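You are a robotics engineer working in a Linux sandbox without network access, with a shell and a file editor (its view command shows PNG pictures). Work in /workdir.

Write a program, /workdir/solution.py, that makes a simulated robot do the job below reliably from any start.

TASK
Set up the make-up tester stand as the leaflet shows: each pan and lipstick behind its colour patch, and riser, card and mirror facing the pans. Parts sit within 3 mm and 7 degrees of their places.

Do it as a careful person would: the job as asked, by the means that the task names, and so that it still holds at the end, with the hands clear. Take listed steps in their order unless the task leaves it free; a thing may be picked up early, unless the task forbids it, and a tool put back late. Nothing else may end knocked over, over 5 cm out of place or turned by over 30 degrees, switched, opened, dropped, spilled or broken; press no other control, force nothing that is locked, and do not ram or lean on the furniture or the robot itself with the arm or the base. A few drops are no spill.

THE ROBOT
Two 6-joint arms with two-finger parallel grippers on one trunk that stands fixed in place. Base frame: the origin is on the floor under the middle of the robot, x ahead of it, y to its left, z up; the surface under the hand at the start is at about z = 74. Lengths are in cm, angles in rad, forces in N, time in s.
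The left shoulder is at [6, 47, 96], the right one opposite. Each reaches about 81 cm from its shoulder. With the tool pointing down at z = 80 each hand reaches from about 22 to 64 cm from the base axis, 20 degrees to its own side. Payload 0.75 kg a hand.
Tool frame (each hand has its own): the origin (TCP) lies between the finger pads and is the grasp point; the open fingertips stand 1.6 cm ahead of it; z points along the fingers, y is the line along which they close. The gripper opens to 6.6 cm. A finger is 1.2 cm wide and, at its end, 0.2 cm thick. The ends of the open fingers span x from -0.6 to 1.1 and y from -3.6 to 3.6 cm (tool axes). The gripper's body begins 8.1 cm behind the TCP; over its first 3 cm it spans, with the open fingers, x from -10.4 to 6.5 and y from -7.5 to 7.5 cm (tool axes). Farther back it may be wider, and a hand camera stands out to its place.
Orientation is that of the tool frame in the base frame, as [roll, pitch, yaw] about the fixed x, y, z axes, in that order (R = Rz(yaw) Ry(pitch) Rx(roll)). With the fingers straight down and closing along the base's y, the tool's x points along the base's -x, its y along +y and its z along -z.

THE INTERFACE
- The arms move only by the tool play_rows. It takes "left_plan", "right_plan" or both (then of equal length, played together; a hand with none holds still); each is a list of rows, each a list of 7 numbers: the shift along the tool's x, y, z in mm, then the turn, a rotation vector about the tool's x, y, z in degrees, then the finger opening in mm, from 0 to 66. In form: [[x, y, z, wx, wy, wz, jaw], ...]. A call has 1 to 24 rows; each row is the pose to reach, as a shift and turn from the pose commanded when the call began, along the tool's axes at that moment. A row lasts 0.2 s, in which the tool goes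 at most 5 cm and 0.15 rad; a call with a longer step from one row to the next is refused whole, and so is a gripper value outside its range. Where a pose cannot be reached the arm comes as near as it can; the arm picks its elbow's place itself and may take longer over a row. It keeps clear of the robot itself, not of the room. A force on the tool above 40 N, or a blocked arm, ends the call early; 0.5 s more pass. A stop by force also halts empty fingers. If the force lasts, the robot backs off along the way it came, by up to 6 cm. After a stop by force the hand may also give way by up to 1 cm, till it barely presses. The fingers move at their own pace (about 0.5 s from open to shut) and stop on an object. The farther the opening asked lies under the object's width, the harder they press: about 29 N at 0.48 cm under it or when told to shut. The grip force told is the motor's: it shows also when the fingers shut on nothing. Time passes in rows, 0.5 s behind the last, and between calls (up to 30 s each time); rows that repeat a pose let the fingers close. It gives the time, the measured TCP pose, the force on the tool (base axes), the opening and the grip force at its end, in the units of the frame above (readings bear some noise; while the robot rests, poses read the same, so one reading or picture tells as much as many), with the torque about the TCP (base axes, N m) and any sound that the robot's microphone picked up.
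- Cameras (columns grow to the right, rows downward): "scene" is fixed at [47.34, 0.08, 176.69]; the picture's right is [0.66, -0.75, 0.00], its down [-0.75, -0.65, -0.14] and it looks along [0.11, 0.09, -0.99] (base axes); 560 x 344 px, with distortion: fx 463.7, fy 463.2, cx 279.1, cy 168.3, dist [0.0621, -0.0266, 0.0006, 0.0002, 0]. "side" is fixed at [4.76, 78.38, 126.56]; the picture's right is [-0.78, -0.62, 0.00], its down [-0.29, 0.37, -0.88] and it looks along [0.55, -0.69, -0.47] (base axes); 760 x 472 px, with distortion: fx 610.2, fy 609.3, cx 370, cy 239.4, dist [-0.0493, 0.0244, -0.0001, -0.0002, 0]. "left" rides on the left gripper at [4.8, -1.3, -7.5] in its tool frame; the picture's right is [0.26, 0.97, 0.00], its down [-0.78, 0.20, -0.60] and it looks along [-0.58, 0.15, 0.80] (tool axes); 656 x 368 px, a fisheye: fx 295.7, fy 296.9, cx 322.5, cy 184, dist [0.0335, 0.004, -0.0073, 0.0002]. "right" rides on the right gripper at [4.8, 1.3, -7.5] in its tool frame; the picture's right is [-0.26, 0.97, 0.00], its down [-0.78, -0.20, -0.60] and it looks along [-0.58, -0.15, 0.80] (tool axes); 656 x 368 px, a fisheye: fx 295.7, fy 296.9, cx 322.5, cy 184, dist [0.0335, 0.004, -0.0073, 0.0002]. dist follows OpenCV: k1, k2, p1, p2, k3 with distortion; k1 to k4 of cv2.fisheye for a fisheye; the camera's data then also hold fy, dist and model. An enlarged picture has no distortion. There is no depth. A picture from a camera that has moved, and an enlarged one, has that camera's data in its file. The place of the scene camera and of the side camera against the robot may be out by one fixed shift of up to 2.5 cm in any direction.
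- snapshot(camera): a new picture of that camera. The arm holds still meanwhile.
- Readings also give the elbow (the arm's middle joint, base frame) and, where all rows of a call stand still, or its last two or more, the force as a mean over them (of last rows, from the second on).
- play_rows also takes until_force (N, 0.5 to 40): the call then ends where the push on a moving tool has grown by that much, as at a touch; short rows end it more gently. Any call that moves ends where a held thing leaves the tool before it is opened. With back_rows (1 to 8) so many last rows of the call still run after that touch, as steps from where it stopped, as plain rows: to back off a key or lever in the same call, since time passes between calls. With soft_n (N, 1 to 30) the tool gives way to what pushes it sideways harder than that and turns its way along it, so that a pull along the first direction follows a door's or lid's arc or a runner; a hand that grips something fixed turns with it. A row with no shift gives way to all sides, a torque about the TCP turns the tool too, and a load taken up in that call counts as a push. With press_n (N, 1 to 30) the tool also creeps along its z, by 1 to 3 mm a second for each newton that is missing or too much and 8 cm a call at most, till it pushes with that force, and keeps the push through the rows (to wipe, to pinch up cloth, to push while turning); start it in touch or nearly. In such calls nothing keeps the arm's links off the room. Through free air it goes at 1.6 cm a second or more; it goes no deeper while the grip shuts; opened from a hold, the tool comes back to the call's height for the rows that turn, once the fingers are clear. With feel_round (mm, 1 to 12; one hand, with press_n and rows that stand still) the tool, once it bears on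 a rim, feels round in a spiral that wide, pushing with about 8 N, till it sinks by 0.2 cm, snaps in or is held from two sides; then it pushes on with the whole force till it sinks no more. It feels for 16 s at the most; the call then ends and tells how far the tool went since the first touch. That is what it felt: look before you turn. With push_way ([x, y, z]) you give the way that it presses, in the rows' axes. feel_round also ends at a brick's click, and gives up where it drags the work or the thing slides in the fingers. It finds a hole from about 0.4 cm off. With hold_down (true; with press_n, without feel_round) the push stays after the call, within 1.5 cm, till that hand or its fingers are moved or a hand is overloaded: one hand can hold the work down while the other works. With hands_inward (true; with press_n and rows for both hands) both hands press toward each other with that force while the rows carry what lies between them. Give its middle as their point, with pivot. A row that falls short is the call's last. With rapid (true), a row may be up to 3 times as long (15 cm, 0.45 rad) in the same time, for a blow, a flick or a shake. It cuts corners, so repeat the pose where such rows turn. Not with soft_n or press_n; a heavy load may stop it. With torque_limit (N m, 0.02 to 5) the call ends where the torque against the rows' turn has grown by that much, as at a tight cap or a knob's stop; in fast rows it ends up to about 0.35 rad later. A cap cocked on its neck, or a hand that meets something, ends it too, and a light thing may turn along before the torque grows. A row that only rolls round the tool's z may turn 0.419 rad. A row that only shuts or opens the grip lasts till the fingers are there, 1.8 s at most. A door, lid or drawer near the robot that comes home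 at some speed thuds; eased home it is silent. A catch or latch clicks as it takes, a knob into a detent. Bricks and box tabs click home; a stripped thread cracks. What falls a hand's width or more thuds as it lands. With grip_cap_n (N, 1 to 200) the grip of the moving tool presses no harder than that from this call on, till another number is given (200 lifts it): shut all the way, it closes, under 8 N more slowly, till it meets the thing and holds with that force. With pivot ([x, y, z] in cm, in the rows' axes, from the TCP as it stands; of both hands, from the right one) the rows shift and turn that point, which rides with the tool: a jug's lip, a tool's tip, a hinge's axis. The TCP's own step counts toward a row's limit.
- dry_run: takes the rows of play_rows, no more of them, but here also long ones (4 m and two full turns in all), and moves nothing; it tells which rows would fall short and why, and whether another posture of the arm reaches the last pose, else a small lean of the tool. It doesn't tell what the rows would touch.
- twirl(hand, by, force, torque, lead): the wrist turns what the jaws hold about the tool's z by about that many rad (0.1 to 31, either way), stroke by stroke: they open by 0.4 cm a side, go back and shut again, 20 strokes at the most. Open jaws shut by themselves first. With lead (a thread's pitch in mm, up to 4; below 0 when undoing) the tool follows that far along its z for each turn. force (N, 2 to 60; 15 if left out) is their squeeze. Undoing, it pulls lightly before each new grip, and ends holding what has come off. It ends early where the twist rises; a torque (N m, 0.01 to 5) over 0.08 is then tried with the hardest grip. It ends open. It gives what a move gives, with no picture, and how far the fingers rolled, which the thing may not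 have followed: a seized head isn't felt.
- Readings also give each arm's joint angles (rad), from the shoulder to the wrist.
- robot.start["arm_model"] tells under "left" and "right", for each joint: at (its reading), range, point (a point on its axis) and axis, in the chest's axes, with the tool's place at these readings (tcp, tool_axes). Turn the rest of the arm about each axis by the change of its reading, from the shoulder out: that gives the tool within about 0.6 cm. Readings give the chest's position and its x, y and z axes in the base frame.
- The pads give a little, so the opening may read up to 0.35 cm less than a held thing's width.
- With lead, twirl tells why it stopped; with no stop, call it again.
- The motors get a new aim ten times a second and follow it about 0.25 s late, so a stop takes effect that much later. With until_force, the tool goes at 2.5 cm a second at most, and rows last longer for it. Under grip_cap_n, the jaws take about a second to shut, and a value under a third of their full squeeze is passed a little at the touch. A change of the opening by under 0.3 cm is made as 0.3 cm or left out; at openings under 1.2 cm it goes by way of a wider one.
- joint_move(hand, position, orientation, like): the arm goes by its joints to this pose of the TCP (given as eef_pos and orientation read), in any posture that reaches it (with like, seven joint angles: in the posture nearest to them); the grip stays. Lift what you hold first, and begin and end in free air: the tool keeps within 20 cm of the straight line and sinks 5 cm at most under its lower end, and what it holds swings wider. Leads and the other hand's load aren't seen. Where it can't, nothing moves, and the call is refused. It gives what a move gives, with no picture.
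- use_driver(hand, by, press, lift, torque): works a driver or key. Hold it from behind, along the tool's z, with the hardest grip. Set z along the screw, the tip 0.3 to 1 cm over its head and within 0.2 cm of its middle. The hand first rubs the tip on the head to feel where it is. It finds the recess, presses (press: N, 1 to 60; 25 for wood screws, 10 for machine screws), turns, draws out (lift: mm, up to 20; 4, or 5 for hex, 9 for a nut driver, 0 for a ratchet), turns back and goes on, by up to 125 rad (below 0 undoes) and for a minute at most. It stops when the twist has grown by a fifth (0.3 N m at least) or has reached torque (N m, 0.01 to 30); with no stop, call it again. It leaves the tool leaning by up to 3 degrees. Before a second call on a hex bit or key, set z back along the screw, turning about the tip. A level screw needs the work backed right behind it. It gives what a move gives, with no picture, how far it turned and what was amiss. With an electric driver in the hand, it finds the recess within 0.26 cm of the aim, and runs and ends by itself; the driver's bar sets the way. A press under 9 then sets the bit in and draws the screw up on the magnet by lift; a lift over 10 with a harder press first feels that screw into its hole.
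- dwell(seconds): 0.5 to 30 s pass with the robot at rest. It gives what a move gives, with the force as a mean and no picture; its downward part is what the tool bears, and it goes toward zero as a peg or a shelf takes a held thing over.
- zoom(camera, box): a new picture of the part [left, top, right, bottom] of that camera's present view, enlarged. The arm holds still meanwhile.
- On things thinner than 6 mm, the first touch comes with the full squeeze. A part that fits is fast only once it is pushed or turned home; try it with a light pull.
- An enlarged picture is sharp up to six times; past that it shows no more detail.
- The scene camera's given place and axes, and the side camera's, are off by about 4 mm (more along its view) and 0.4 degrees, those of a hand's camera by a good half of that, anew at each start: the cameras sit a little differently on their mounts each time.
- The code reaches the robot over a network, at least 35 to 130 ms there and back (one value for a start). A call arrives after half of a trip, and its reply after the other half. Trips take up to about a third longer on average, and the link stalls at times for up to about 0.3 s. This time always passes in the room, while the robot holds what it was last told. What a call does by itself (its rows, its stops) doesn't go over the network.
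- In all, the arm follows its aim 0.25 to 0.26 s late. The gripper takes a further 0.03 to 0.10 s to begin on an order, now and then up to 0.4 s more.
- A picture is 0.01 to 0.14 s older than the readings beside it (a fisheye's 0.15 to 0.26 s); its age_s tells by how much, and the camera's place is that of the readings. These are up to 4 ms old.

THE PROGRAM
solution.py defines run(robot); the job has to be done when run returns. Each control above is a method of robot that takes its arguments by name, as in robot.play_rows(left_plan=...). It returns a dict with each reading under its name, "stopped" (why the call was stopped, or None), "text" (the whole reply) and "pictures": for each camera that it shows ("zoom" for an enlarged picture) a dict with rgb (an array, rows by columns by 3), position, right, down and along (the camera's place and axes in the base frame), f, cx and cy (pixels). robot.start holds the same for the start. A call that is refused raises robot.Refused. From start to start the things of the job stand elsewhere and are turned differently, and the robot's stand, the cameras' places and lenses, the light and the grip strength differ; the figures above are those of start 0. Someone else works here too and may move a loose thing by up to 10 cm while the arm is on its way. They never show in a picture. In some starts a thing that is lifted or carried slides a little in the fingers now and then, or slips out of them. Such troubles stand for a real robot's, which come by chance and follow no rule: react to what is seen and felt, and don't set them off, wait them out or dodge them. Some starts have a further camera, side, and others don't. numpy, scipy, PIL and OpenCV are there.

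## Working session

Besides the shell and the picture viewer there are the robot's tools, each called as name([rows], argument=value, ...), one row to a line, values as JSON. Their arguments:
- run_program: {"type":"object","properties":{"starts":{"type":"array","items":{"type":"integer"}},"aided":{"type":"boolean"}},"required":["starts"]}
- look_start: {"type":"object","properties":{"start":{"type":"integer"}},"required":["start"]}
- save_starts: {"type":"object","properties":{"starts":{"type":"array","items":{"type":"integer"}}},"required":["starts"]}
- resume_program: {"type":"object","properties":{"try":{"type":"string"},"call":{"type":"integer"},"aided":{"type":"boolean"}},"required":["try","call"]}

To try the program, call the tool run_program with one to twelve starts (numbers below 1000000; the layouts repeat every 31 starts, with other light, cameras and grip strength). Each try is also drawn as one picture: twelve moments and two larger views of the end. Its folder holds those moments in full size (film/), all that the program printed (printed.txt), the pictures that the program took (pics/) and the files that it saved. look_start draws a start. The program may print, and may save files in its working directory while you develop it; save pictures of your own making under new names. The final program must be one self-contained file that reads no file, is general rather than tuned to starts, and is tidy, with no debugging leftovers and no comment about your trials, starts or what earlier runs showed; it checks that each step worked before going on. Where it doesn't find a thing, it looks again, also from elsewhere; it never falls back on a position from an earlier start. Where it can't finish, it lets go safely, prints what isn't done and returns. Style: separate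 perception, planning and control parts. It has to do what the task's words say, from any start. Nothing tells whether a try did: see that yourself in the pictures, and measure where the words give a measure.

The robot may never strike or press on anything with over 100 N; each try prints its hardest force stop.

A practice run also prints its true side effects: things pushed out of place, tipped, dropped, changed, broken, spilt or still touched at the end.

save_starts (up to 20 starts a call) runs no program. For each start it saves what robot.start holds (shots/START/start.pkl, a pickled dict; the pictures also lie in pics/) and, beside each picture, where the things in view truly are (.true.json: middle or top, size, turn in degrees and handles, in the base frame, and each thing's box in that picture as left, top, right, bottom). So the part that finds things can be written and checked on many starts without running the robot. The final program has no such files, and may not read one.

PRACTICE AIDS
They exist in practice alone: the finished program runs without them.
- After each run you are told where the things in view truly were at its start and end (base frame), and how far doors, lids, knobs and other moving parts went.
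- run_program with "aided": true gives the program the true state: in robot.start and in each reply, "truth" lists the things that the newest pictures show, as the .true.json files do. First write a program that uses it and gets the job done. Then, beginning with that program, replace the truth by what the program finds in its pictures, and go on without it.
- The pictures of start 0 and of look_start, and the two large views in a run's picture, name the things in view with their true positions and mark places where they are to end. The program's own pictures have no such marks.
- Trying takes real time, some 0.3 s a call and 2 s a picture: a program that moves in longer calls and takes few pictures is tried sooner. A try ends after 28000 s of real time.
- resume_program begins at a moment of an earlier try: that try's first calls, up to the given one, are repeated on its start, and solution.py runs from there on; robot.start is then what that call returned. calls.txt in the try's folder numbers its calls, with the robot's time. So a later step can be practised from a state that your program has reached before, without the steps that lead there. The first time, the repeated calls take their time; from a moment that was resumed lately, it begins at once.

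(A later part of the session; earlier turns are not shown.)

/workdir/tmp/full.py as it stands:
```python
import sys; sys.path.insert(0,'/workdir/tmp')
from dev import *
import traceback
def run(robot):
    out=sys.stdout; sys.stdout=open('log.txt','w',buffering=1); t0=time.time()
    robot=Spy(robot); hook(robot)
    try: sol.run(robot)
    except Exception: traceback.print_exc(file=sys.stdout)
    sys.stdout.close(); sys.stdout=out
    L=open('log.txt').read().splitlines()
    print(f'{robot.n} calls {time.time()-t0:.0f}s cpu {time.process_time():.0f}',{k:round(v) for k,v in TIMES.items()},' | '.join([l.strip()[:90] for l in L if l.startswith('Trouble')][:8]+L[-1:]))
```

```bash
cd /workdir && cp tmp/full.py solution.py && rm -rf tmp/src_ctx9 && cp -r src tmp/src_ctx9
```

```text
(no output)
```

run_program(starts=[68,74,79,80,81,82,83,85,86,88,89,90])

```text
start 68: the program ran to its end; ended at 1020 s after 545 calls; force stops 0; side effects: none; picture: runs/028_start68/film.png
truly, at the start (base frame, cm): white tester base middle [55.6, 12.8, 76.1], turned -91.0 degrees; black lipstick riser middle [39.3, 18.9, 75.4], turned -93.0 degrees; blue eyeshadow pan middle [44.8, 28.4, 74.7], turned -97.0 degrees; grey eyeshadow pan middle [50.9, 45.5, 74.7], turned -99.0 degrees; brown eyeshadow pan middle [50.1, 31.9, 74.7], turned -54.0 degrees; pink eyeshadow pan middle [45.5, 38.7, 74.7], turned -92.0 degrees; orange eyeshadow pan middle [57.5, 28.7, 74.7], turned -89.0 degrees; green eyeshadow pan middle [54.4, 39.4, 74.7], turned 31.0 degrees; gold eyeshadow pan middle [62.4, 29.6, 74.7], turned -91.0 degrees; purple eyeshadow pan middle [69.1, 40.5, 74.7], turned -101.0 degrees; orange tester lipstick middle [41.4, 3.9, 77.7], turned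 -55.0 degrees; purple tester lipstick middle [39.9, -11.8, 77.7], turned -132.0 degrees; red tester lipstick middle [52.9, -11.4, 77.7], turned -77.0 degrees; pink tester lipstick middle [46.4, -12.5, 77.7], turned -69.0 degrees; big blusher brush middle [58.4, -8.9, 80.9], turned -93.0 degrees; slim eyeshadow brush middle [58.1, -13.4, 80.7], turned -93.0 degrees
truly, at the end (base frame, cm): white tester base middle [55.6, 12.8, 76.1], turned -91.0 degrees; black lipstick riser middle [59.1, 16.2, 77.0], turned -91.0 degrees; blue eyeshadow pan middle [54.5, 14.3, 75.8], turned -91.0 degrees; grey eyeshadow pan middle [50.2, 22.4, 75.8], turned 89.0 degrees; brown eyeshadow pan middle [49.9, 10.4, 75.8], turned 89.0 degrees; pink eyeshadow pan middle [54.7, 22.3, 75.8], turned 89.0 degrees; orange eyeshadow pan middle [50.0, 14.4, 75.8], turned 179.0 degrees; green eyeshadow pan middle [54.4, 10.3, 75.8], turned -1.0 degrees; gold eyeshadow pan middle [50.1, 18.4, 75.8], turned 180.0 degrees; purple eyeshadow pan middle [54.6, 18.3, 75.8], turned 179.0 degrees; orange tester lipstick middle [59.1, 14.3, 80.6], turned -1.0 degrees; purple tester lipstick middle [59.0, 10.3, 80.6], turned -92.0 degrees; red tester lipstick middle [59.3, 22.2, 80.6], turned -91.0 degrees; pink tester lipstick middle [59.1, 18.2, 80.6], turned -2.0 degrees; big blusher brush middle [50.6, 6.1, 82.1], turned -37.0 degrees; slim eyeshadow brush middle [53.2, 2.6, 81.9], turned -55.0 degrees
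545 calls 1697s cpu 219 {'zoom': 374, 'nzoom': 187, 'play_rows': 849, 'nplay_rows': 358} All parts are in place.

start 74: the program ran to its end; ended at 988 s after 532 calls; force stops 0; side effects: none; picture: runs/028_start74/film.png
truly, at the start (base frame, cm): white tester base middle [50.1, 14.3, 76.1], turned -95.0 degrees; black lipstick riser middle [34.0, 17.5, 75.4], turned -86.0 degrees; blue eyeshadow pan middle [34.8, 31.3, 74.7], turned -70.0 degrees; grey eyeshadow pan middle [38.5, 39.9, 74.7], turned -177.0 degrees; brown eyeshadow pan middle [43.7, 32.2, 74.7], turned -100.0 degrees; pink eyeshadow pan middle [45.4, 38.0, 74.7], turned -73.0 degrees; orange eyeshadow pan middle [52.4, 30.4, 74.7], turned 54.0 degrees; green eyeshadow pan middle [51.7, 39.8, 74.7], turned -66.0 degrees; gold eyeshadow pan middle [57.7, 30.9, 74.7], turned -102.0 degrees; purple eyeshadow pan middle [57.4, 39.5, 74.7], turned -93.0 degrees; orange tester lipstick middle [36.0, -6.3, 77.7], turned -96.0 degrees; purple tester lipstick middle [39.6, -2.8, 77.7], turned -91.0 degrees; red tester lipstick middle [52.0, -2.7, 77.7], turned -115.0 degrees; pink tester lipstick middle [40.6, -12.1, 77.7], turned -97.0 degrees; big blusher brush middle [52.2, -10.3, 80.9], turned -106.0 degrees; slim eyeshadow brush middle [50.9, -14.6, 80.7], turned -106.0 degrees
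truly, at the end (base frame, cm): white tester base middle [50.1, 14.3, 76.1], turned -95.0 degrees; black lipstick riser middle [54.0, 17.4, 77.0], turned -96.0 degrees; blue eyeshadow pan middle [49.2, 15.9, 75.8], turned -5.0 degrees; grey eyeshadow pan middle [45.4, 24.2, 75.8], turned -6.0 degrees; brown eyeshadow pan middle [44.3, 12.3, 75.8], turned -95.0 degrees; pink eyeshadow pan middle [49.9, 23.9, 75.8], turned -95.0 degrees; orange eyeshadow pan middle [44.7, 16.3, 75.8], turned -5.0 degrees; green eyeshadow pan middle [48.8, 11.9, 75.8], turned 175.0 degrees; gold eyeshadow pan middle [45.1, 20.3, 75.8], turned 175.0 degrees; purple eyeshadow pan middle [49.6, 19.8, 75.8], turned -95.0 degrees; orange tester lipstick middle [53.8, 15.4, 80.6], turned -7.0 degrees; purple tester lipstick middle [53.4, 11.5, 80.6], turned -6.0 degrees; red tester lipstick middle [54.6, 23.4, 80.6], turned -96.0 degrees; pink tester lipstick middle [54.2, 19.4, 80.6], turned -6.0 degrees; big blusher brush middle [44.8, 7.9, 82.1], turned -59.0 degrees; slim eyeshadow brush middle [47.0, 4.2, 81.9], turned -59.0 degrees
532 calls 1715s cpu 246 {'zoom': 371, 'nzoom': 188, 'play_rows': 816, 'nplay_rows': 344} Trouble: the riser has slid in the fingers. | All parts are in place.

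start 79: the program ran to its end; ended at 1129 s after 589 calls; force stops 0; side effects: none; picture: runs/028_start79/film.png
truly, at the start (base frame, cm): white tester base middle [55.9, 14.1, 76.1], turned -91.0 degrees; black lipstick riser middle [41.2, 13.7, 75.4], turned -96.0 degrees; blue eyeshadow pan middle [39.9, 30.3, 74.7], turned -109.0 degrees; grey eyeshadow pan middle [54.9, 44.9, 74.7], turned -103.0 degrees; brown eyeshadow pan middle [48.0, 30.9, 74.7], turned -99.0 degrees; pink eyeshadow pan middle [48.4, 37.9, 74.7], turned -66.0 degrees; orange eyeshadow pan middle [54.9, 30.5, 74.7], turned -104.0 degrees; green eyeshadow pan middle [42.4, 35.7, 74.7], turned -109.0 degrees; gold eyeshadow pan middle [62.8, 29.7, 74.7], turned -100.0 degrees; purple eyeshadow pan middle [60.0, 38.6, 74.7], turned 71.0 degrees; orange tester lipstick middle [40.6, -6.5, 77.7], turned -77.0 degrees; purple tester lipstick middle [56.4, -3.1, 77.7], turned 26.0 degrees; red tester lipstick middle [44.6, -0.3, 77.7], turned -108.0 degrees; pink tester lipstick middle [61.7, -8.9, 77.7], turned -69.0 degrees; big blusher brush middle [54.7, -8.7, 80.9], turned -90.0 degrees; slim eyeshadow brush middle [54.7, -13.2, 80.7], turned -90.0 degrees
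truly, at the end (base frame, cm): white tester base middle [55.8, 14.1, 76.1], turned -91.0 degrees; black lipstick riser middle [59.4, 17.5, 77.0], turned -91.0 degrees; blue eyeshadow pan middle [54.7, 15.7, 75.8], turned 89.0 degrees; grey eyeshadow pan middle [50.4, 23.7, 75.8], turned -91.0 degrees; brown eyeshadow pan middle [50.1, 11.7, 75.8], turned 179.0 degrees; pink eyeshadow pan middle [54.9, 23.6, 75.8], turned 89.0 degrees; orange eyeshadow pan middle [50.2, 15.7, 75.8], turned -91.0 degrees; green eyeshadow pan middle [54.6, 11.6, 75.8], turned -1.0 degrees; gold eyeshadow pan middle [50.3, 19.7, 75.8], turned 179.0 degrees; purple eyeshadow pan middle [54.8, 19.6, 75.8], turned -1.0 degrees; orange tester lipstick middle [59.4, 15.5, 80.6], turned -1.0 degrees; purple tester lipstick middle [59.3, 11.6, 80.6], turned 89.0 degrees; red tester lipstick middle [59.6, 23.5, 80.6], turned -92.0 degrees; pink tester lipstick middle [59.5, 19.5, 80.6], turned -1.0 degrees; big blusher brush middle [50.9, 7.4, 82.1], turned -121.0 degrees; slim eyeshadow brush middle [53.4, 3.8, 81.9], turned -37.0 degrees
589 calls 1860s cpu 249 {'zoom': 389, 'nzoom': 196, 'play_rows': 941, 'nplay_rows': 393} All parts are in place.

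start 80: the program ran to its end; ended at 1386 s after 659 calls; force stops 0; side effects: none; picture: runs/028_start80/film.png
truly, at the start (base frame, cm): white tester base middle [51.2, 11.9, 76.1], turned -86.0 degrees; black lipstick riser middle [37.7, 20.6, 75.4], turned -84.0 degrees; blue eyeshadow pan middle [37.6, 32.4, 74.7], turned -90.0 degrees; grey eyeshadow pan middle [44.4, 45.6, 74.7], turned -154.0 degrees; brown eyeshadow pan middle [43.3, 28.4, 74.7], turned 173.0 degrees; pink eyeshadow pan middle [44.1, 33.6, 74.7], turned 73.0 degrees; orange eyeshadow pan middle [49.3, 31.7, 74.7], turned -105.0 degrees; green eyeshadow pan middle [37.9, 38.3, 74.7], turned -51.0 degrees; gold eyeshadow pan middle [56.3, 32.2, 74.7], turned -113.0 degrees; purple eyeshadow pan middle [48.6, 39.7, 74.7], turned -97.0 degrees; orange tester lipstick middle [37.0, -1.5, 77.7], turned -101.0 degrees; purple tester lipstick middle [42.4, -16.9, 77.7], turned -107.0 degrees; red tester lipstick middle [34.5, 4.8, 77.7], turned -83.0 degrees; pink tester lipstick middle [39.2, -6.4, 77.7], turned -70.0 degrees; big blusher brush middle [49.4, -5.2, 80.9], turned -77.0 degrees; slim eyeshadow brush middle [50.4, -9.6, 80.7], turned -77.0 degrees
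truly, at the end (base frame, cm): white tester base middle [51.2, 11.9, 76.1], turned -86.0 degrees; black lipstick riser middle [54.4, 15.7, 77.0], turned -86.0 degrees; blue eyeshadow pan middle [50.0, 13.3, 75.8], turned -86.0 degrees; grey eyeshadow pan middle [45.0, 20.9, 75.8], turned -176.0 degrees; brown eyeshadow pan middle [45.8, 9.0, 75.8], turned -176.0 degrees; pink eyeshadow pan middle [49.5, 21.2, 75.8], turned -86.0 degrees; orange eyeshadow pan middle [45.5, 13.0, 75.8], turned 94.0 degrees; green eyeshadow pan middle [50.3, 9.3, 75.8], turned 94.0 degrees; gold eyeshadow pan middle [45.2, 17.0, 75.8], turned -176.0 degrees; purple eyeshadow pan middle [49.7, 17.3, 75.8], turned 94.0 degrees; orange tester lipstick middle [54.6, 13.6, 80.6], turned -86.0 degrees; purple tester lipstick middle [54.9, 9.6, 80.6], turned -86.0 degrees; red tester lipstick middle [54.1, 21.6, 80.6], turned -176.0 degrees; pink tester lipstick middle [54.3, 17.6, 80.6], turned 4.0 degrees; big blusher brush middle [46.9, 4.8, 82.1], turned -14.0 degrees; slim eyeshadow brush middle [49.7, 1.4, 81.9], turned 2.0 degrees
659 calls 2220s cpu 363 {'zoom': 417, 'nzoom': 234, 'play_rows': 1133, 'nplay_rows': 425} Trouble: the mirror did not go in. | Trouble: no way was found for the mirror. | Not in place: red lipstick.

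start 81: the program ran to its end; ended at 993 s after 513 calls; force stops 0; side effects: none; picture: runs/028_start81/film.png
truly, at the start (base frame, cm): white tester base middle [56.2, 15.4, 76.1], turned -91.0 degrees; black lipstick riser middle [40.6, 19.4, 75.4], turned -86.0 degrees; blue eyeshadow pan middle [44.1, 33.0, 74.7], turned 154.0 degrees; grey eyeshadow pan middle [44.0, 41.1, 74.7], turned -122.0 degrees; brown eyeshadow pan middle [50.2, 33.2, 74.7], turned 25.0 degrees; pink eyeshadow pan middle [53.7, 42.9, 74.7], turned -171.0 degrees; orange eyeshadow pan middle [57.5, 31.4, 74.7], turned -100.0 degrees; green eyeshadow pan middle [52.3, 38.0, 74.7], turned -86.0 degrees; gold eyeshadow pan middle [62.2, 32.4, 74.7], turned -97.0 degrees; purple eyeshadow pan middle [62.1, 40.8, 74.7], turned -100.0 degrees; orange tester lipstick middle [52.3, -5.4, 77.7], turned -62.0 degrees; purple tester lipstick middle [43.1, -5.2, 77.7], turned -122.0 degrees; red tester lipstick middle [45.6, -0.8, 77.7], turned -102.0 degrees; pink tester lipstick middle [49.2, -11.9, 77.7], turned 99.0 degrees; big blusher brush middle [58.9, -5.1, 80.9], turned -96.0 degrees; slim eyeshadow brush middle [58.4, -9.6, 80.7], turned -96.0 degrees
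truly, at the end (base frame, cm): white tester base middle [56.2, 15.4, 76.1], turned -91.0 degrees; black lipstick riser middle [59.7, 18.9, 77.0], turned -91.0 degrees; blue eyeshadow pan middle [55.1, 17.0, 75.8], turned 180.0 degrees; grey eyeshadow pan middle [50.7, 25.0, 75.8], turned -91.0 degrees; brown eyeshadow pan middle [50.5, 13.0, 75.8], turned 89.0 degrees; pink eyeshadow pan middle [55.2, 25.0, 75.8], turned 179.0 degrees; orange eyeshadow pan middle [50.6, 17.0, 75.8], turned 179.0 degrees; green eyeshadow pan middle [55.0, 12.9, 75.8], turned -1.0 degrees; gold eyeshadow pan middle [50.7, 21.0, 75.8], turned 179.0 degrees; purple eyeshadow pan middle [55.1, 20.9, 75.8], turned 179.0 degrees; orange tester lipstick middle [59.7, 16.9, 80.6], turned 0.0 degrees; purple tester lipstick middle [59.6, 12.9, 80.6], turned -91.0 degrees; red tester lipstick middle [59.8, 24.9, 80.6], turned -91.0 degrees; pink tester lipstick middle [59.7, 20.9, 80.6], turned 89.0 degrees; big blusher brush middle [51.3, 8.7, 82.1], turned -72.0 degrees; slim eyeshadow brush middle [53.8, 5.2, 81.9], turned -55.0 degrees
513 calls 1685s cpu 227 {'zoom': 362, 'nzoom': 180, 'play_rows': 794, 'nplay_rows': 333} All parts are in place.

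start 82: the program ran to its end; ended at 1337 s after 476 calls; force stops 0; side effects: none; picture: runs/028_start82/film.png
truly, at the start (base frame, cm): white tester base middle [55.7, 20.4, 76.1], turned -90.0 degrees; black lipstick riser middle [41.2, 25.1, 75.4], turned -110.0 degrees; blue eyeshadow pan middle [44.7, 36.7, 74.7], turned -82.0 degrees; grey eyeshadow pan middle [43.0, 43.1, 74.7], turned 35.0 degrees; brown eyeshadow pan middle [49.4, 36.2, 74.7], turned -76.0 degrees; pink eyeshadow pan middle [48.9, 42.7, 74.7], turned -167.0 degrees; orange eyeshadow pan middle [54.6, 38.5, 74.7], turned -88.0 degrees; green eyeshadow pan middle [54.6, 46.3, 74.7], turned -77.0 degrees; gold eyeshadow pan middle [62.3, 36.6, 74.7], turned -99.0 degrees; purple eyeshadow pan middle [60.0, 46.7, 74.7], turned -108.0 degrees; orange tester lipstick middle [39.7, 8.1, 77.7], turned -117.0 degrees; purple tester lipstick middle [52.1, -2.5, 77.7], turned -101.0 degrees; red tester lipstick middle [38.7, 2.9, 77.7], turned -86.0 degrees; pink tester lipstick middle [48.4, -3.0, 77.7], turned -86.0 degrees; big blusher brush middle [58.7, 3.3, 80.9], turned -98.0 degrees; slim eyeshadow brush middle [58.1, -1.2, 80.7], turned -98.0 degrees
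truly, at the end (base frame, cm): white tester base middle [55.7, 20.4, 76.1], turned -90.0 degrees; black lipstick riser middle [40.7, 25.3, 75.7], turned -110.0 degrees; blue eyeshadow pan middle [54.6, 21.9, 75.8], turned 1.0 degrees; grey eyeshadow pan middle [50.1, 29.8, 75.8], turned 90.0 degrees; brown eyeshadow pan middle [50.1, 17.8, 75.8], turned -180.0 degrees; pink eyeshadow pan middle [54.5, 29.9, 75.8], turned 1.0 degrees; orange eyeshadow pan middle [50.0, 21.8, 75.8], turned -89.0 degrees; green eyeshadow pan middle [54.6, 17.9, 75.8], turned -90.0 degrees; gold eyeshadow pan middle [50.1, 25.9, 75.8], turned -179.0 degrees; purple eyeshadow pan middle [54.6, 25.8, 75.8], turned 90.0 degrees; orange tester lipstick middle [39.7, 8.1, 77.7], turned -117.0 degrees; purple tester lipstick middle [52.1, -2.5, 77.7], turned -101.0 degrees; red tester lipstick middle [38.7, 2.9, 77.7], turned -86.0 degrees; pink tester lipstick middle [48.4, -3.0, 77.7], turned -86.0 degrees; big blusher brush middle [50.9, 13.5, 82.1], turned -162.0 degrees; slim eyeshadow brush middle [53.5, 10.0, 81.9], turned -54.0 degrees
476 calls 2175s cpu 556 {'zoom': 336, 'nzoom': 174, 'play_rows': 907, 'nplay_rows': 302} Trouble: the riser slipped out of the fingers. | Trouble: the riser is not where it was. | Trouble: the riser is not where it was. | Trouble: the riser is not where it was. | Trouble: the riser is not where it was. | Trouble: the riser is not where it was. | Trouble: the riser is not where it was. | Trouble: the riser is not where it was. | Not in place: riser, purple lipstick, orange lipstick, rose lipstick, red lipstick.

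start 83: the program ran to its end; ended at 1006 s after 518 calls; force stops 0; side effects: none; picture: runs/028_start83/film.png
truly, at the start (base frame, cm): white tester base middle [53.8, 12.5, 76.1], turned -95.0 degrees; black lipstick riser middle [39.5, 13.1, 75.4], turned -92.0 degrees; blue eyeshadow pan middle [44.4, 29.5, 74.7], turned -86.0 degrees; grey eyeshadow pan middle [39.3, 28.3, 74.7], turned -100.0 degrees; brown eyeshadow pan middle [49.0, 29.6, 74.7], turned -86.0 degrees; pink eyeshadow pan middle [44.5, 36.2, 74.7], turned -86.0 degrees; orange eyeshadow pan middle [57.9, 32.1, 74.7], turned -176.0 degrees; green eyeshadow pan middle [51.9, 35.9, 74.7], turned -64.0 degrees; gold eyeshadow pan middle [63.0, 28.5, 74.7], turned -96.0 degrees; purple eyeshadow pan middle [60.5, 41.5, 74.7], turned -80.0 degrees; orange tester lipstick middle [40.3, -0.7, 77.7], turned 48.0 degrees; purple tester lipstick middle [41.9, -7.7, 77.7], turned -59.0 degrees; red tester lipstick middle [46.6, -6.3, 77.7], turned -77.0 degrees; pink tester lipstick middle [50.5, -12.4, 77.7], turned -65.0 degrees; big blusher brush middle [58.9, -6.1, 80.9], turned -98.0 degrees; slim eyeshadow brush middle [58.3, -10.6, 80.7], turned -98.0 degrees
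truly, at the end (base frame, cm): white tester base middle [53.8, 12.5, 76.1], turned -95.0 degrees; black lipstick riser middle [57.6, 15.7, 77.0], turned -94.0 degrees; blue eyeshadow pan middle [52.9, 14.1, 75.8], turned 176.0 degrees; grey eyeshadow pan middle [49.0, 22.4, 75.8], turned 86.0 degrees; brown eyeshadow pan middle [48.0, 10.4, 75.8], turned -95.0 degrees; pink eyeshadow pan middle [53.5, 22.0, 75.8], turned -94.0 degrees; orange eyeshadow pan middle [48.3, 14.5, 75.8], turned 86.0 degrees; green eyeshadow pan middle [52.5, 10.1, 75.8], turned 175.0 degrees; gold eyeshadow pan middle [48.7, 18.4, 75.8], turned 176.0 degrees; purple eyeshadow pan middle [53.2, 18.1, 75.8], turned 175.0 degrees; orange tester lipstick middle [57.5, 13.8, 80.6], turned 85.0 degrees; purple tester lipstick middle [57.1, 9.8, 80.6], turned -4.0 degrees; red tester lipstick middle [58.1, 21.8, 80.6], turned -4.0 degrees; pink tester lipstick middle [57.7, 17.8, 80.6], turned 86.0 degrees; big blusher brush middle [48.6, 6.1, 82.1], turned -76.0 degrees; slim eyeshadow brush middle [50.8, 2.4, 81.9], turned -76.0 degrees
518 calls 1687s cpu 213 {'zoom': 373, 'nzoom': 177, 'play_rows': 812, 'nplay_rows': 341} All parts are in place.

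start 85: the program ran to its end; ended at 1069 s after 523 calls; force stops 0; side effects: none; picture: runs/028_start85/film.png
truly, at the start (base frame, cm): white tester base middle [55.8, 13.8, 76.1], turned -94.0 degrees; black lipstick riser middle [42.4, 10.4, 75.4], turned -88.0 degrees; blue eyeshadow pan middle [40.5, 24.5, 74.7], turned -98.0 degrees; grey eyeshadow pan middle [39.0, 32.5, 74.7], turned -77.0 degrees; brown eyeshadow pan middle [50.9, 31.8, 74.7], turned -85.0 degrees; pink eyeshadow pan middle [42.7, 40.9, 74.7], turned -88.0 degrees; orange eyeshadow pan middle [55.8, 30.8, 74.7], turned -60.0 degrees; green eyeshadow pan middle [47.0, 38.3, 74.7], turned -90.0 degrees; gold eyeshadow pan middle [62.9, 33.3, 74.7], turned -111.0 degrees; purple eyeshadow pan middle [53.5, 36.6, 74.7], turned -80.0 degrees; orange tester lipstick middle [41.9, -6.0, 77.7], turned -81.0 degrees; purple tester lipstick middle [41.8, -16.4, 77.7], turned -77.0 degrees; red tester lipstick middle [47.6, -5.6, 77.7], turned -94.0 degrees; pink tester lipstick middle [48.9, -11.6, 77.7], turned 137.0 degrees; big blusher brush middle [56.8, -3.1, 80.9], turned -84.0 degrees; slim eyeshadow brush middle [57.2, -7.6, 80.7], turned -84.0 degrees
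truly, at the end (base frame, cm): white tester base middle [55.8, 13.7, 76.1], turned -94.0 degrees; black lipstick riser middle [59.6, 17.0, 77.0], turned -94.0 degrees; blue eyeshadow pan middle [54.8, 15.4, 75.8], turned 87.0 degrees; grey eyeshadow pan middle [50.8, 23.5, 75.8], turned 87.0 degrees; brown eyeshadow pan middle [50.1, 11.6, 75.8], turned -94.0 degrees; pink eyeshadow pan middle [55.3, 23.3, 75.8], turned 87.0 degrees; orange eyeshadow pan middle [50.3, 15.6, 75.8], turned 177.0 degrees; green eyeshadow pan middle [54.6, 11.4, 75.8], turned 176.0 degrees; gold eyeshadow pan middle [50.6, 19.6, 75.8], turned 177.0 degrees; purple eyeshadow pan middle [55.1, 19.3, 75.8], turned -93.0 degrees; orange tester lipstick middle [59.4, 15.0, 80.6], turned -5.0 degrees; purple tester lipstick middle [59.2, 11.0, 80.6], turned 176.0 degrees; red tester lipstick middle [60.0, 23.0, 80.6], turned -94.0 degrees; pink tester lipstick middle [59.7, 19.0, 80.6], turned -94.0 degrees; big blusher brush middle [50.7, 7.3, 82.1], turned -39.0 degrees; slim eyeshadow brush middle [53.0, 3.6, 81.9], turned -90.0 degrees
523 calls 1767s cpu 227 {'zoom': 383, 'nzoom': 180, 'play_rows': 871, 'nplay_rows': 343} Trouble: the card has slid in the fingers. | All parts are in place.

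start 86: the program ran to its end; ended at 1082 s after 537 calls; force stops 0; side effects: none; picture: runs/028_start86/film.png
truly, at the start (base frame, cm): white tester base middle [53.6, 15.8, 76.1], turned -91.0 degrees; black lipstick riser middle [40.1, 8.1, 75.4], turned -87.0 degrees; blue eyeshadow pan middle [40.9, 22.4, 74.7], turned -63.0 degrees; grey eyeshadow pan middle [43.4, 45.3, 74.7], turned 143.0 degrees; brown eyeshadow pan middle [40.1, 31.3, 74.7], turned -101.0 degrees; pink eyeshadow pan middle [43.3, 39.8, 74.7], turned -116.0 degrees; orange eyeshadow pan middle [52.2, 32.6, 74.7], turned -17.0 degrees; green eyeshadow pan middle [50.5, 42.0, 74.7], turned -69.0 degrees; gold eyeshadow pan middle [58.9, 33.3, 74.7], turned -100.0 degrees; purple eyeshadow pan middle [64.5, 42.4, 74.7], turned -60.0 degrees; orange tester lipstick middle [44.6, -6.0, 77.7], turned -65.0 degrees; purple tester lipstick middle [40.5, -10.2, 77.7], turned -86.0 degrees; red tester lipstick middle [47.0, -1.4, 77.7], turned -107.0 degrees; pink tester lipstick middle [46.7, -13.7, 77.7], turned -94.0 degrees; big blusher brush middle [56.5, -4.6, 80.9], turned -102.0 degrees; slim eyeshadow brush middle [55.5, -9.0, 80.7], turned -102.0 degrees
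truly, at the end (base frame, cm): white tester base middle [53.6, 15.8, 76.1], turned -91.0 degrees; black lipstick riser middle [57.1, 19.3, 77.0], turned -91.0 degrees; blue eyeshadow pan middle [52.5, 17.3, 75.8], turned 0.0 degrees; grey eyeshadow pan middle [48.1, 25.3, 75.8], turned 180.0 degrees; brown eyeshadow pan middle [48.0, 13.4, 75.8], turned 180.0 degrees; pink eyeshadow pan middle [52.6, 25.3, 75.8], turned 90.0 degrees; orange eyeshadow pan middle [48.0, 17.4, 75.8], turned 0.0 degrees; green eyeshadow pan middle [52.5, 13.3, 75.8], turned 180.0 degrees; gold eyeshadow pan middle [48.0, 21.3, 75.8], turned -1.0 degrees; purple eyeshadow pan middle [52.6, 21.3, 75.8], turned 180.0 degrees; orange tester lipstick middle [57.1, 17.3, 80.6], turned -91.0 degrees; purple tester lipstick middle [57.0, 13.3, 80.6], turned -91.0 degrees; red tester lipstick middle [57.2, 25.3, 80.6], turned -91.0 degrees; pink tester lipstick middle [57.2, 21.3, 80.6], turned -91.0 degrees; big blusher brush middle [48.8, 9.1, 82.1], turned -72.0 degrees; slim eyeshadow brush middle [51.3, 5.5, 81.9], turned -73.0 degrees
537 calls 1734s cpu 219 {'zoom': 344, 'nzoom': 180, 'play_rows': 871, 'nplay_rows': 357} All parts are in place.

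start 88: the program ran to its end; ended at 899 s after 474 calls; force stops 0; side effects: none; picture: runs/028_start88/film.png
truly, at the start (base frame, cm): white tester base middle [50.2, 20.5, 76.1], turned -92.0 degrees; black lipstick riser middle [35.6, 13.8, 75.4], turned -81.0 degrees; blue eyeshadow pan middle [33.5, 38.4, 74.7], turned -87.0 degrees; grey eyeshadow pan middle [36.9, 32.4, 74.7], turned -90.0 degrees; brown eyeshadow pan middle [40.9, 39.3, 74.7], turned -85.0 degrees; pink eyeshadow pan middle [41.0, 45.8, 74.7], turned -7.0 degrees; orange eyeshadow pan middle [47.9, 38.3, 74.7], turned -107.0 degrees; green eyeshadow pan middle [50.0, 44.8, 74.7], turned -71.0 degrees; gold eyeshadow pan middle [56.7, 36.1, 74.7], turned -98.0 degrees; purple eyeshadow pan middle [57.1, 42.5, 74.7], turned -74.0 degrees; orange tester lipstick middle [37.3, 2.3, 77.7], turned -77.0 degrees; purple tester lipstick middle [44.6, -12.9, 77.7], turned -156.0 degrees; red tester lipstick middle [46.3, -1.0, 77.7], turned -114.0 degrees; pink tester lipstick middle [55.1, 2.8, 77.7], turned -99.0 degrees; big blusher brush middle [52.0, -4.1, 80.9], turned -93.0 degrees; slim eyeshadow brush middle [51.7, -8.6, 80.7], turned -93.0 degrees
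truly, at the end (base frame, cm): white tester base middle [50.2, 20.5, 76.1], turned -92.0 degrees; black lipstick riser middle [53.9, 23.8, 77.0], turned -92.0 degrees; blue eyeshadow pan middle [49.2, 22.0, 75.8], turned 88.0 degrees; grey eyeshadow pan middle [44.9, 30.2, 75.8], turned -92.0 degrees; brown eyeshadow pan middle [44.5, 18.1, 75.8], turned 178.0 degrees; pink eyeshadow pan middle [49.5, 30.0, 75.8], turned -2.0 degrees; orange eyeshadow pan middle [44.6, 22.1, 75.8], turned -92.0 degrees; green eyeshadow pan middle [49.1, 18.0, 75.8], turned -2.0 degrees; gold eyeshadow pan middle [44.8, 26.2, 75.8], turned 178.0 degrees; purple eyeshadow pan middle [49.4, 26.0, 75.8], turned 178.0 degrees; orange tester lipstick middle [53.7, 21.8, 80.6], turned -92.0 degrees; purple tester lipstick middle [53.6, 17.8, 80.6], turned -92.0 degrees; red tester lipstick middle [54.1, 29.8, 80.6], turned -93.0 degrees; pink tester lipstick middle [53.9, 25.8, 80.6], turned -93.0 degrees; big blusher brush middle [45.2, 13.8, 82.1], turned -127.0 degrees; slim eyeshadow brush middle [47.7, 10.2, 81.9], turned -38.0 degrees
474 calls 1516s cpu 194 {'zoom': 352, 'nzoom': 172, 'play_rows': 749, 'nplay_rows': 302} Trouble: the card has slid in the fingers. | Trouble: the mirror has slid in the fingers. | All parts are in place.

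start 89: the program ran to its end; ended at 927 s after 474 calls; force stops 0; side effects: none; picture: runs/028_start89/film.png
truly, at the start (base frame, cm): white tester base middle [49.3, 19.5, 76.1], turned -88.0 degrees; black lipstick riser middle [37.1, 24.6, 75.4], turned -91.0 degrees; blue eyeshadow pan middle [35.7, 35.8, 74.7], turned -97.0 degrees; grey eyeshadow pan middle [36.2, 43.9, 74.7], turned 29.0 degrees; brown eyeshadow pan middle [45.7, 35.6, 74.7], turned -75.0 degrees; pink eyeshadow pan middle [50.5, 47.7, 74.7], turned -83.0 degrees; orange eyeshadow pan middle [51.5, 35.4, 74.7], turned -90.0 degrees; green eyeshadow pan middle [44.1, 42.6, 74.7], turned -94.0 degrees; gold eyeshadow pan middle [56.5, 35.6, 74.7], turned -128.0 degrees; purple eyeshadow pan middle [55.8, 46.4, 74.7], turned -96.0 degrees; orange tester lipstick middle [48.0, 3.0, 77.7], turned -112.0 degrees; purple tester lipstick middle [38.6, -12.7, 77.7], turned 17.0 degrees; red tester lipstick middle [36.4, 8.8, 77.7], turned 16.0 degrees; pink tester lipstick middle [37.6, 4.7, 77.7], turned -76.0 degrees; big blusher brush middle [52.2, -2.7, 80.9], turned -101.0 degrees; slim eyeshadow brush middle [51.3, -7.1, 80.7], turned -101.0 degrees
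truly, at the end (base frame, cm): white tester base middle [49.3, 19.5, 76.1], turned -88.0 degrees; black lipstick riser middle [52.7, 23.2, 77.0], turned -88.0 degrees; blue eyeshadow pan middle [48.1, 21.0, 75.8], turned -89.0 degrees; grey eyeshadow pan middle [43.4, 28.8, 75.8], turned -178.0 degrees; brown eyeshadow pan middle [43.8, 16.9, 75.8], turned -178.0 degrees; pink eyeshadow pan middle [47.9, 29.0, 75.8], turned -88.0 degrees; orange eyeshadow pan middle [43.7, 20.9, 75.8], turned -178.0 degrees; green eyeshadow pan middle [48.3, 17.0, 75.8], turned -178.0 degrees; gold eyeshadow pan middle [43.5, 24.8, 75.8], turned -178.0 degrees; purple eyeshadow pan middle [48.0, 25.0, 75.8], turned -178.0 degrees; orange tester lipstick middle [52.8, 21.2, 80.6], turned 2.0 degrees; purple tester lipstick middle [53.0, 17.2, 80.6], turned 92.0 degrees; red tester lipstick middle [52.6, 29.1, 80.6], turned 2.0 degrees; pink tester lipstick middle [52.7, 25.1, 80.6], turned 2.0 degrees; big blusher brush middle [44.8, 12.6, 82.1], turned -71.0 degrees; slim eyeshadow brush middle [47.5, 9.2, 81.9], turned -51.0 degrees
474 calls 1554s cpu 205 {'zoom': 366, 'nzoom': 172, 'play_rows': 750, 'nplay_rows': 302} All parts are in place.

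start 90: the program ran to its end; ended at 1011 s after 520 calls; force stops 0; side effects: none; picture: runs/028_start90/film.png
truly, at the start (base frame, cm): white tester base middle [55.3, 12.1, 76.1], turned -94.0 degrees; black lipstick riser middle [41.3, 14.8, 75.4], turned -82.0 degrees; blue eyeshadow pan middle [39.5, 28.1, 74.7], turned -109.0 degrees; grey eyeshadow pan middle [41.9, 37.0, 74.7], turned -144.0 degrees; brown eyeshadow pan middle [45.9, 28.6, 74.7], turned -90.0 degrees; pink eyeshadow pan middle [49.1, 41.0, 74.7], turned -76.0 degrees; orange eyeshadow pan middle [54.6, 29.3, 74.7], turned 31.0 degrees; green eyeshadow pan middle [56.1, 42.3, 74.7], turned -71.0 degrees; gold eyeshadow pan middle [55.6, 35.2, 74.7], turned -106.0 degrees; purple eyeshadow pan middle [62.0, 27.8, 74.7], turned -101.0 degrees; orange tester lipstick middle [41.2, 3.7, 77.7], turned -79.0 degrees; purple tester lipstick middle [44.8, -4.5, 77.7], turned -62.0 degrees; red tester lipstick middle [56.1, -3.9, 77.7], turned 40.0 degrees; pink tester lipstick middle [48.4, -14.5, 77.7], turned -54.0 degrees; big blusher brush middle [55.8, -10.5, 80.9], turned -77.0 degrees; slim eyeshadow brush middle [56.8, -14.9, 80.7], turned -77.0 degrees
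truly, at the end (base frame, cm): white tester base middle [55.3, 12.1, 76.1], turned -94.0 degrees; black lipstick riser middle [59.0, 15.3, 77.0], turned -94.0 degrees; blue eyeshadow pan middle [54.3, 13.7, 75.8], turned 86.0 degrees; grey eyeshadow pan middle [50.5, 22.0, 75.8], turned -94.0 degrees; brown eyeshadow pan middle [49.6, 9.9, 75.8], turned -4.0 degrees; pink eyeshadow pan middle [54.9, 21.6, 75.8], turned 86.0 degrees; orange eyeshadow pan middle [49.8, 14.0, 75.8], turned -94.0 degrees; green eyeshadow pan middle [54.0, 9.7, 75.8], turned -4.0 degrees; gold eyeshadow pan middle [50.1, 18.0, 75.8], turned 86.0 degrees; purple eyeshadow pan middle [54.6, 17.6, 75.8], turned 176.0 degrees; orange tester lipstick middle [58.9, 13.3, 80.6], turned -94.0 degrees; purple tester lipstick middle [58.6, 9.3, 80.6], turned -5.0 degrees; red tester lipstick middle [59.5, 21.2, 80.6], turned 85.0 degrees; pink tester lipstick middle [59.2, 17.3, 80.6], turned -4.0 degrees; big blusher brush middle [50.1, 5.6, 82.1], turned -58.0 degrees; slim eyeshadow brush middle [52.2, 1.8, 81.9], turned -41.0 degrees
520 calls 1729s cpu 225 {'zoom': 370, 'nzoom': 180, 'play_rows': 830, 'nplay_rows': 340} All parts are in place.
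```

```bash
cd /workdir; sed -n '/== riser/,/== card/p' runs/028_start82/log.txt | cut -c1-170 | head -42
```

```text
== riser call 210
riser cost 0.58 [('left', 10, 0.0, 3.4), ('left', 10, 0.0, 3.4)] (2, 0)
  look 212 l 0.09cm 0.2d base:0.9/0.8/335 2.2s
  look 214 l 0.08cm 0.1d base:0.9/0.6/164 0.5s
  STOPPED 218 stopped in row 7 (left hand): the held thing left the tool; the commanded pose is now the measured one | 'st position: [-0.01, -0.0, 95.99]\nchest axes: [[1
Trouble: the riser slipped out of the fingers.
  look 222 l 0.07cm 0.4d base:0.7/0.9/776 1.3s
  found 222 riser(40.1,26.4,69) 1.2s
riser cost 0.55 [('left', 10, 0.0, 3.4), ('left', 10, 0.0, 3.4)] (2, 0)
  look 224 l 0.05cm 0.1d base:0.9/0.7/220 0.3s
  found 224  1.6s
Trouble: the riser is not where it was.
  look 227 l 0.14cm 0.3d base:0.6/0.9/735 1.2s
  found 227 riser(40.4,26.2,69) 0.9s
riser cost 0.63 [('left', 15, 0.0, 3.4), ('left', 15, 0.0, 3.4)] (2, 0)
  look 230 l 0.07cm 0.1d base:0.9/0.7/228 0.5s
  found 230  3.2s
Trouble: the riser is not where it was.
  look 233 l 0.09cm 0.2d base:0.6/0.9/715 1.6s
  found 233 riser(40.4,26.2,69) 0.9s
riser cost 0.73 [('left', 20, 0.0, 3.4), ('left', 20, 0.0, 3.4)] (2, 0)
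  look 236 l 0.06cm 0.1d base:0.9/0.8/232 0.4s
  found 236  1.1s
Trouble: the riser is not where it was.
  look 239 l 0.08cm 0.3d base:0.6/0.9/733 slim brush:0.4/0.5/95 1.5s
  found 239 riser(40.4,26.2,69) 1.3s
riser cost 0.78 [('left', 5, 0.0, 3.4), ('left', 5, 0.0, 3.4)] (2, 0)
  look 242 l 0.03cm 0.1d base:0.9/0.7/242 0.4s
  found 242  2.3s
Trouble: the riser is not where it was.
  look 245 l 0.10cm 0.2d base:0.6/0.9/735 1.2s
  found 245 riser(40.4,26.2,69) 1.1s
riser cost 0.84 [('left', 25, 0.0, 3.4), ('left', 25, 0.0, 3.4)] (2, 0)
  look 248 l 0.10cm 0.2d base:0.8/0.8/230 0.3s
  found 248  1.2s
Trouble: the riser is not where it was.
  look 251 l 0.08cm 0.3d base:0.6/0.9/737 1.5s
  found 251 riser(40.4,26.2,69) 2.2s
riser cost 1.02 [('left', 0, 0.0, 3.4), ('left', 0, 0.0, 3.4)] (2, 0)
  look 253 l 0.07cm 0.2d base:0.9/0.9/341 2.4s
  found 253  1.9s
Trouble: the riser is not where it was.
```

```bash
cd /workdir && sed -n '/== mirror/,$p' runs/028_start80/log.txt | grep -v "^  look" | cut -c1-130 | awk '!/left .* pan/' | head -120
```

```text
== mirror call 422
mirror cost 1.78 [('right', 56, 0.0, 0.8), ('right', 56, 0.0, 0.8)] (2, 0)
  part [434, 435] 0.37/0.42/332 [ 0.02 -0.34 -0.12] [-7.1 -0.2 -0.5]
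  part [439, 440] 0.37/0.48/316 [ 0.03 -0.33 -0.11] [-7.  -0.4 -0.4]
   miss [-0.06  0.1   2.32] [ 0.2  0.2 -0.3]
   sunk [0.   0.   1.22] [-0.12  0.31  1.95]
   sunk [ 0.15 -0.31  1.22] [-0.04  0.06  2.01]
   sunk [ 0.27 -0.41  1.22] [ 0.09 -0.05  1.95]
   sunk [ 0.31 -0.18  1.22] [-0.04  0.02  1.99]
   sunk [0.23 0.05 1.22] [0.1  0.32 1.88]
   sunk [-0.07 -0.23  1.22] [0.08 0.03 1.41]
   sunk [ 0.05  0.02 -0.15] [-0.19  0.43  0.98]
  part [449, 450] 0.36/0.45/351 [ 0.02 -0.13 -0.02] [-5.8 -0.1 -0. ]
  part [454, 455] 0.38/0.50/322 [ 0.04 -0.04 -0.04] [-5.5 -0.4 -0.2]
   miss [-0.08  0.08  2.69] [ 0.3  0.5 -0.3]
   sunk [0.   0.   1.22] [-0.08  0.1   1.71]
   sunk [ 0.11 -0.14  1.22] [0.03 0.05 1.43]
   sunk [ 0.02  0.03 -0.15] [-0.17  0.39  0.9 ]
  part [460, 461] 0.37/0.47/333 [ 0.03 -0.21 -0.07] [-6.2 -0.4 -0.4]
  part [465, 466] 0.38/0.53/312 [ 0.03 -0.23 -0.1 ] [-6.1 -0.3 -0.2]
   miss [-0.12  0.01  2.29] [-0.1  0.3 -0.1]
   sunk [0.   0.   1.22] [0.08 0.1  1.11]
   sunk [ 0.05  0.06 -0.15] [-0.18  0.38  0.89]
  part [470, 471] 0.40/0.47/342 [-0.   -0.06 -0.04] [-5.1  0.  -0. ]
  part [475, 476] 0.41/0.51/320 [-0.01 -0.12 -0.12] [-5.2  0.1 -0. ]
   miss [-0.04  0.08  2.37] [ 0.1  0.2 -0.1]
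   sunk [0.   0.   1.22] [0.04 0.11 1.22]
   sunk [ 0.02  0.07 -0.15] [-0.14  0.31  0.87]
  part [480, 481] 0.38/0.46/336 [-0.01 -0.09 -0.09] [-4.7  0.  -0.2]
Trouble: the mirror did not go in.
mirror cost 100.0 None None
Trouble: no way was found for the mirror.
mirror cost 1.31 [('right', 56, 0.0, 0.8), ('right', 56, 0.0, 0.8)] (2, 0)
  part [484, 485] 0.40/0.43/339 [-0.   -0.05 -0.13] [-4.5 -0.1 -0.5]
  part [489, 490] 0.40/0.52/320 [-0.   -0.07 -0.12] [-4.7  0.  -0. ]
   miss [-0.1  -0.01  2.26] [0.  0.3 0.1]
   sunk [0.   0.   1.22] [0.01 0.06 1.24]
   sunk [ 0.01  0.04 -0.15] [-0.12  0.25  0.77]
  part [494, 495] 0.39/0.47/337 [ 0.03  0.01 -0.06] [-4.2 -0.3 -0.3]
  part [499, 500] 0.38/0.56/304 [ 0.01 -0.04 -0.1 ] [-4.4 -0.2 -0. ]
   miss [ 0.09 -0.08  1.93] [-0.1 -0.2  0. ]
   sunk [0.   0.   1.22] [ 0.05 -0.08  1.12]
   sunk [ 0.03 -0.05 -0.15] [ 0.05 -0.05  0.36]
  part [503, 504] 0.39/0.54/296 [-0.03  0.05 -0.1 ] [-3.7  0.2  0.2]
   seen [ 0.06 -0.08  0.37] [ 0.3 -0.3  0.1]
  part [507, 508] 0.65/0.66/223 [0. 0. 0.] [-0.  -0.  -0.1]
   left mirror [ 0.01 -0.01  0.  ] [-0.6 -0.1 -1.3] 0.65 0.66 / 0.65 0.66
== big brush call 508
big brush cost 0.04 [('right', 42, 0.0, 1.2), ('right', 42, 0.0, 1.2)] (2, 0)
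  part [517, 518] 0.55/0.65/362 [0.12 0.01 0.04] [0.1 0.6 0.1]
  part [522, 523] 0.57/0.67/356 [ 0.01 -0.02  0.08] [-0.  -0.1  0.1]
   miss [-0.   -0.03  3.01] [-0.1 -0.1 -0. ]
   sunk [0.   0.   2.05] [ 0.02 -0.05  2.07]
   sunk [ 0.01 -0.03 -0.15] [0.08 0.01 0.07]
  part [526, 527] 0.50/0.67/291 [-0.03 -0.03 -0.07] [-0.2 -0.4 -0. ]
   seen [ 0.07 -0.    0.01] [-0.1 -0.6 -0.3]
  part [530, 531] 0.79/0.90/327 [0.01 0.   0.  ] [-0.  -0.1 -0. ]
   left big brush [ 0.08 -0.03  0.03] [-0.4  0.   0. ] 0.79 0.90 / 0.78 0.90
== slim brush call 531
slim brush cost 0.03 [('right', 42, 0.0, 0.76), ('right', 42, 0.0, 0.76)] (2, 0)
  part [541, 542] 0.30/0.47/277 [-0.08  0.05  0.04] [ 0.3  1.3 -0. ]
  part [546, 547] 0.32/0.57/285 [-0.11  0.04 -0.09] [ 0.4  1.7 -0. ]
   miss [-0.09  0.04  2.89] [ 0.1  0.4 -0.1]
   sunk [0.   0.   2.05] [0.09 0.03 2.19]
   sunk [ 0.05  0.02 -0.15] [ 0.13 -0.01  0.16]
  part [550, 551] 0.42/0.67/214 [-0.06  0.03 -0.12] [ 0.2  0.7 -0. ]
   seen [0.05 0.01 0.05] [0.  0.3 0.1]
  part [554, 555] 0.87/0.86/238 [0.02 0.   0.  ] [ 0.  -0.1 -0. ]
   left slim brush [0.07 0.   0.04] [0.4 1.3 0. ] 0.87 0.86 / 0.88 0.85
  part [558, 561] 0.83/0.80/169 [-0.  0.  0.] [0.2 0.2 0.1]
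  part [558, 561] 0.65/0.81/202 [ 0.01 -0.    0.01] [-0.  -0.1  0.1]
  part [558, 561] 0.75/0.89/182 [-0.13  0.08 -0.09] [ 0.8  0.2 -0.1]
  part [558, 561] 0.92/0.91/192 [0. 0. 0.] [ 0.1 -0.  -0. ]
  part [558, 561] 0.87/0.86/190 [ 0.05 -0.03  0.06] [-0.4  0.2  0.1]
  part [558, 561] 0.54/0.80/181 [-0.01 -0.01  0.01] [-0.4  0.3  0.1]
  part [558, 561] 0.69/0.87/146 [-0.19  0.08 -0.15] [-0.3  0.4  0.3]
  part [558, 561] 0.65/0.94/171 [-0.08  0.02  0.04] [-0.1  0.3 -0.2]
  part [558, 561] 0.79/0.65/423 [ 0.   -0.    0.01] [ 0.1 -0.   0. ]
   left riser [0.02 0.05 0.06] [ 0.8  0.1 -0.1] 0.79 0.65 / 0.80 0.65
  part [558, 561] 0.63/0.50/612 [ 0.    0.   -0.01] [-0. -0. -0.]
   left card [ 0.02  0.04 -0.05] [-0.5  0.   0.5] 0.63 0.50 / 0.62 0.49
  part [558, 561] 0.44/0.69/313 [-0.01 -0.01 -0.01] [-0.1  0.2 -0.3]
   left purple lipstick [ 0.01 -0.01 -0.12] [-0.2  1.  -0. ] 0.44 0.69 / 0.44 0.69
  part [558, 561] 0.44/0.42/178 [-0.   -0.02 -0.02] [-0.3  0.2  0.2]
   left orange lipstick [ 0.03 -0.05 -0.12] [-0.6  0.4 -0.7] 0.44 0.42 / 0.44 0.42
  part [558, 561] 0.13/0.44/246 [ 0.01 -0.01  0.02] [-0.2 -0.1  0.5]
   left rose lipstick [ 0.04 -0.05  0.02] [-0.6  0.2  0.8] 0.13 0.44 / 0.12 0.45
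  part [558, 561] 0.18/0.24/278 [0.01 0.   0.01] [ 0.  -0.1 -0.1]
   left red lipstick [0.01 0.02 0.02] [-0.   0.2 -1.1] 0.18 0.24 / 0.18 0.24
  part [558, 561] 0.23/0.46/519 [-0.06  0.06 -0.12] [-0.9 -0.1 -0.4]
   left mirror [-0.07  0.09 -0.1 ] [-0.4  0.1 -2.3] 0.23 0.46 / 0.21 0.46
  part [558, 561] 0.53/0.90/343 [ 0.15  0.   -0.01] [ 0.1 -0.8 -0. ]
   left big brush [ 0.25  0.01 -0.03] [ 0.1 -1.3 -0. ] 0.53 0.90 / 0.52 0.90
  part [558, 561] 0.47/0.68/290 [-0.    0.01 -0.  ] [0.1 0.  0. ]
   left slim brush [ 0.02  0.06 -0.01] [ 0.9  1.1 -0. ] 0.47 0.68 / 0.49 0.68
== red lipstick call 562
  found 564  0.1s
  found 566  0.1s
  found 568  0.1s
  found 571  0.2s
  found 573 redL(53.7,21.7,-88) 0.1s
red lipstick cost 0.55 [('left', 45, 0.0, 1.86), ('left', 45, 0.0, 1.86)] (2, 0)
  part [585, 586] 0.52/0.52/250 [-0.07  0.03  0.05] [ 0.4  1.4 -0. ]
  part [590, 591] 0.55/0.58/221 [-0.03  0.02 -0.  ] [ 0.3 -0.2  0. ]
   miss [-0.28  0.13  1.44] [-0.2  0.3  1. ]
  part [596, 597] 0.55/0.55/223 [ 0.06  0.02 -0.  ] [ 0.4 -0.5 -0.1]
   miss [0.03 0.06 1.73] [-0.  -0.5 -0. ]
   sunk [0.   0.   0.85] [ 0.1  -0.02  1.24]
   sunk [-0.14  0.04  0.85] [ 0.02 -0.07  1.18]
   sunk [-0.34  0.21  0.85] [-0.29  0.06  1.  ]
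   sunk [-0.18  0.04 -0.15] [-0.22  0.04 -0.13]
  part [604, 605] 0.65/0.51/255 [-0.   -0.01 -0.  ] [-0.2  0.1 -0.1]
   left red lipstick [ 0.01 -0.08 -0.06] [-0.2 -0.3 -1.4] 0.65 0.51 / 0.64 0.51
  part [607, 610] 0.83/0.80/168 [0.   0.01 0.  ] [ 0.5 -0.1 -0.1]
  part [607, 610] 0.63/0.80/200 [ 0.01 -0.01  0.01] [-0.1 -0.   0.2]
  part [607, 610] 0.77/0.89/182 [-0.14  0.08 -0.09] [0.9 0.3 0.1]
  part [607, 610] 0.91/0.90/192 [0. 0. 0.] [ 0.1 -0.   0. ]
  part [607, 610] 0.77/0.83/184 [-0.03  0.03 -0.03] [ 0.2  0.  -0.4]
  part [607, 610] 0.53/0.79/181 [-0.01 -0.01  0.01] [-0.4  0.3  0.1]
  part [607, 610] 0.71/0.86/146 [-0.2   0.08 -0.16] [-0.3  0.4  0.4]
```

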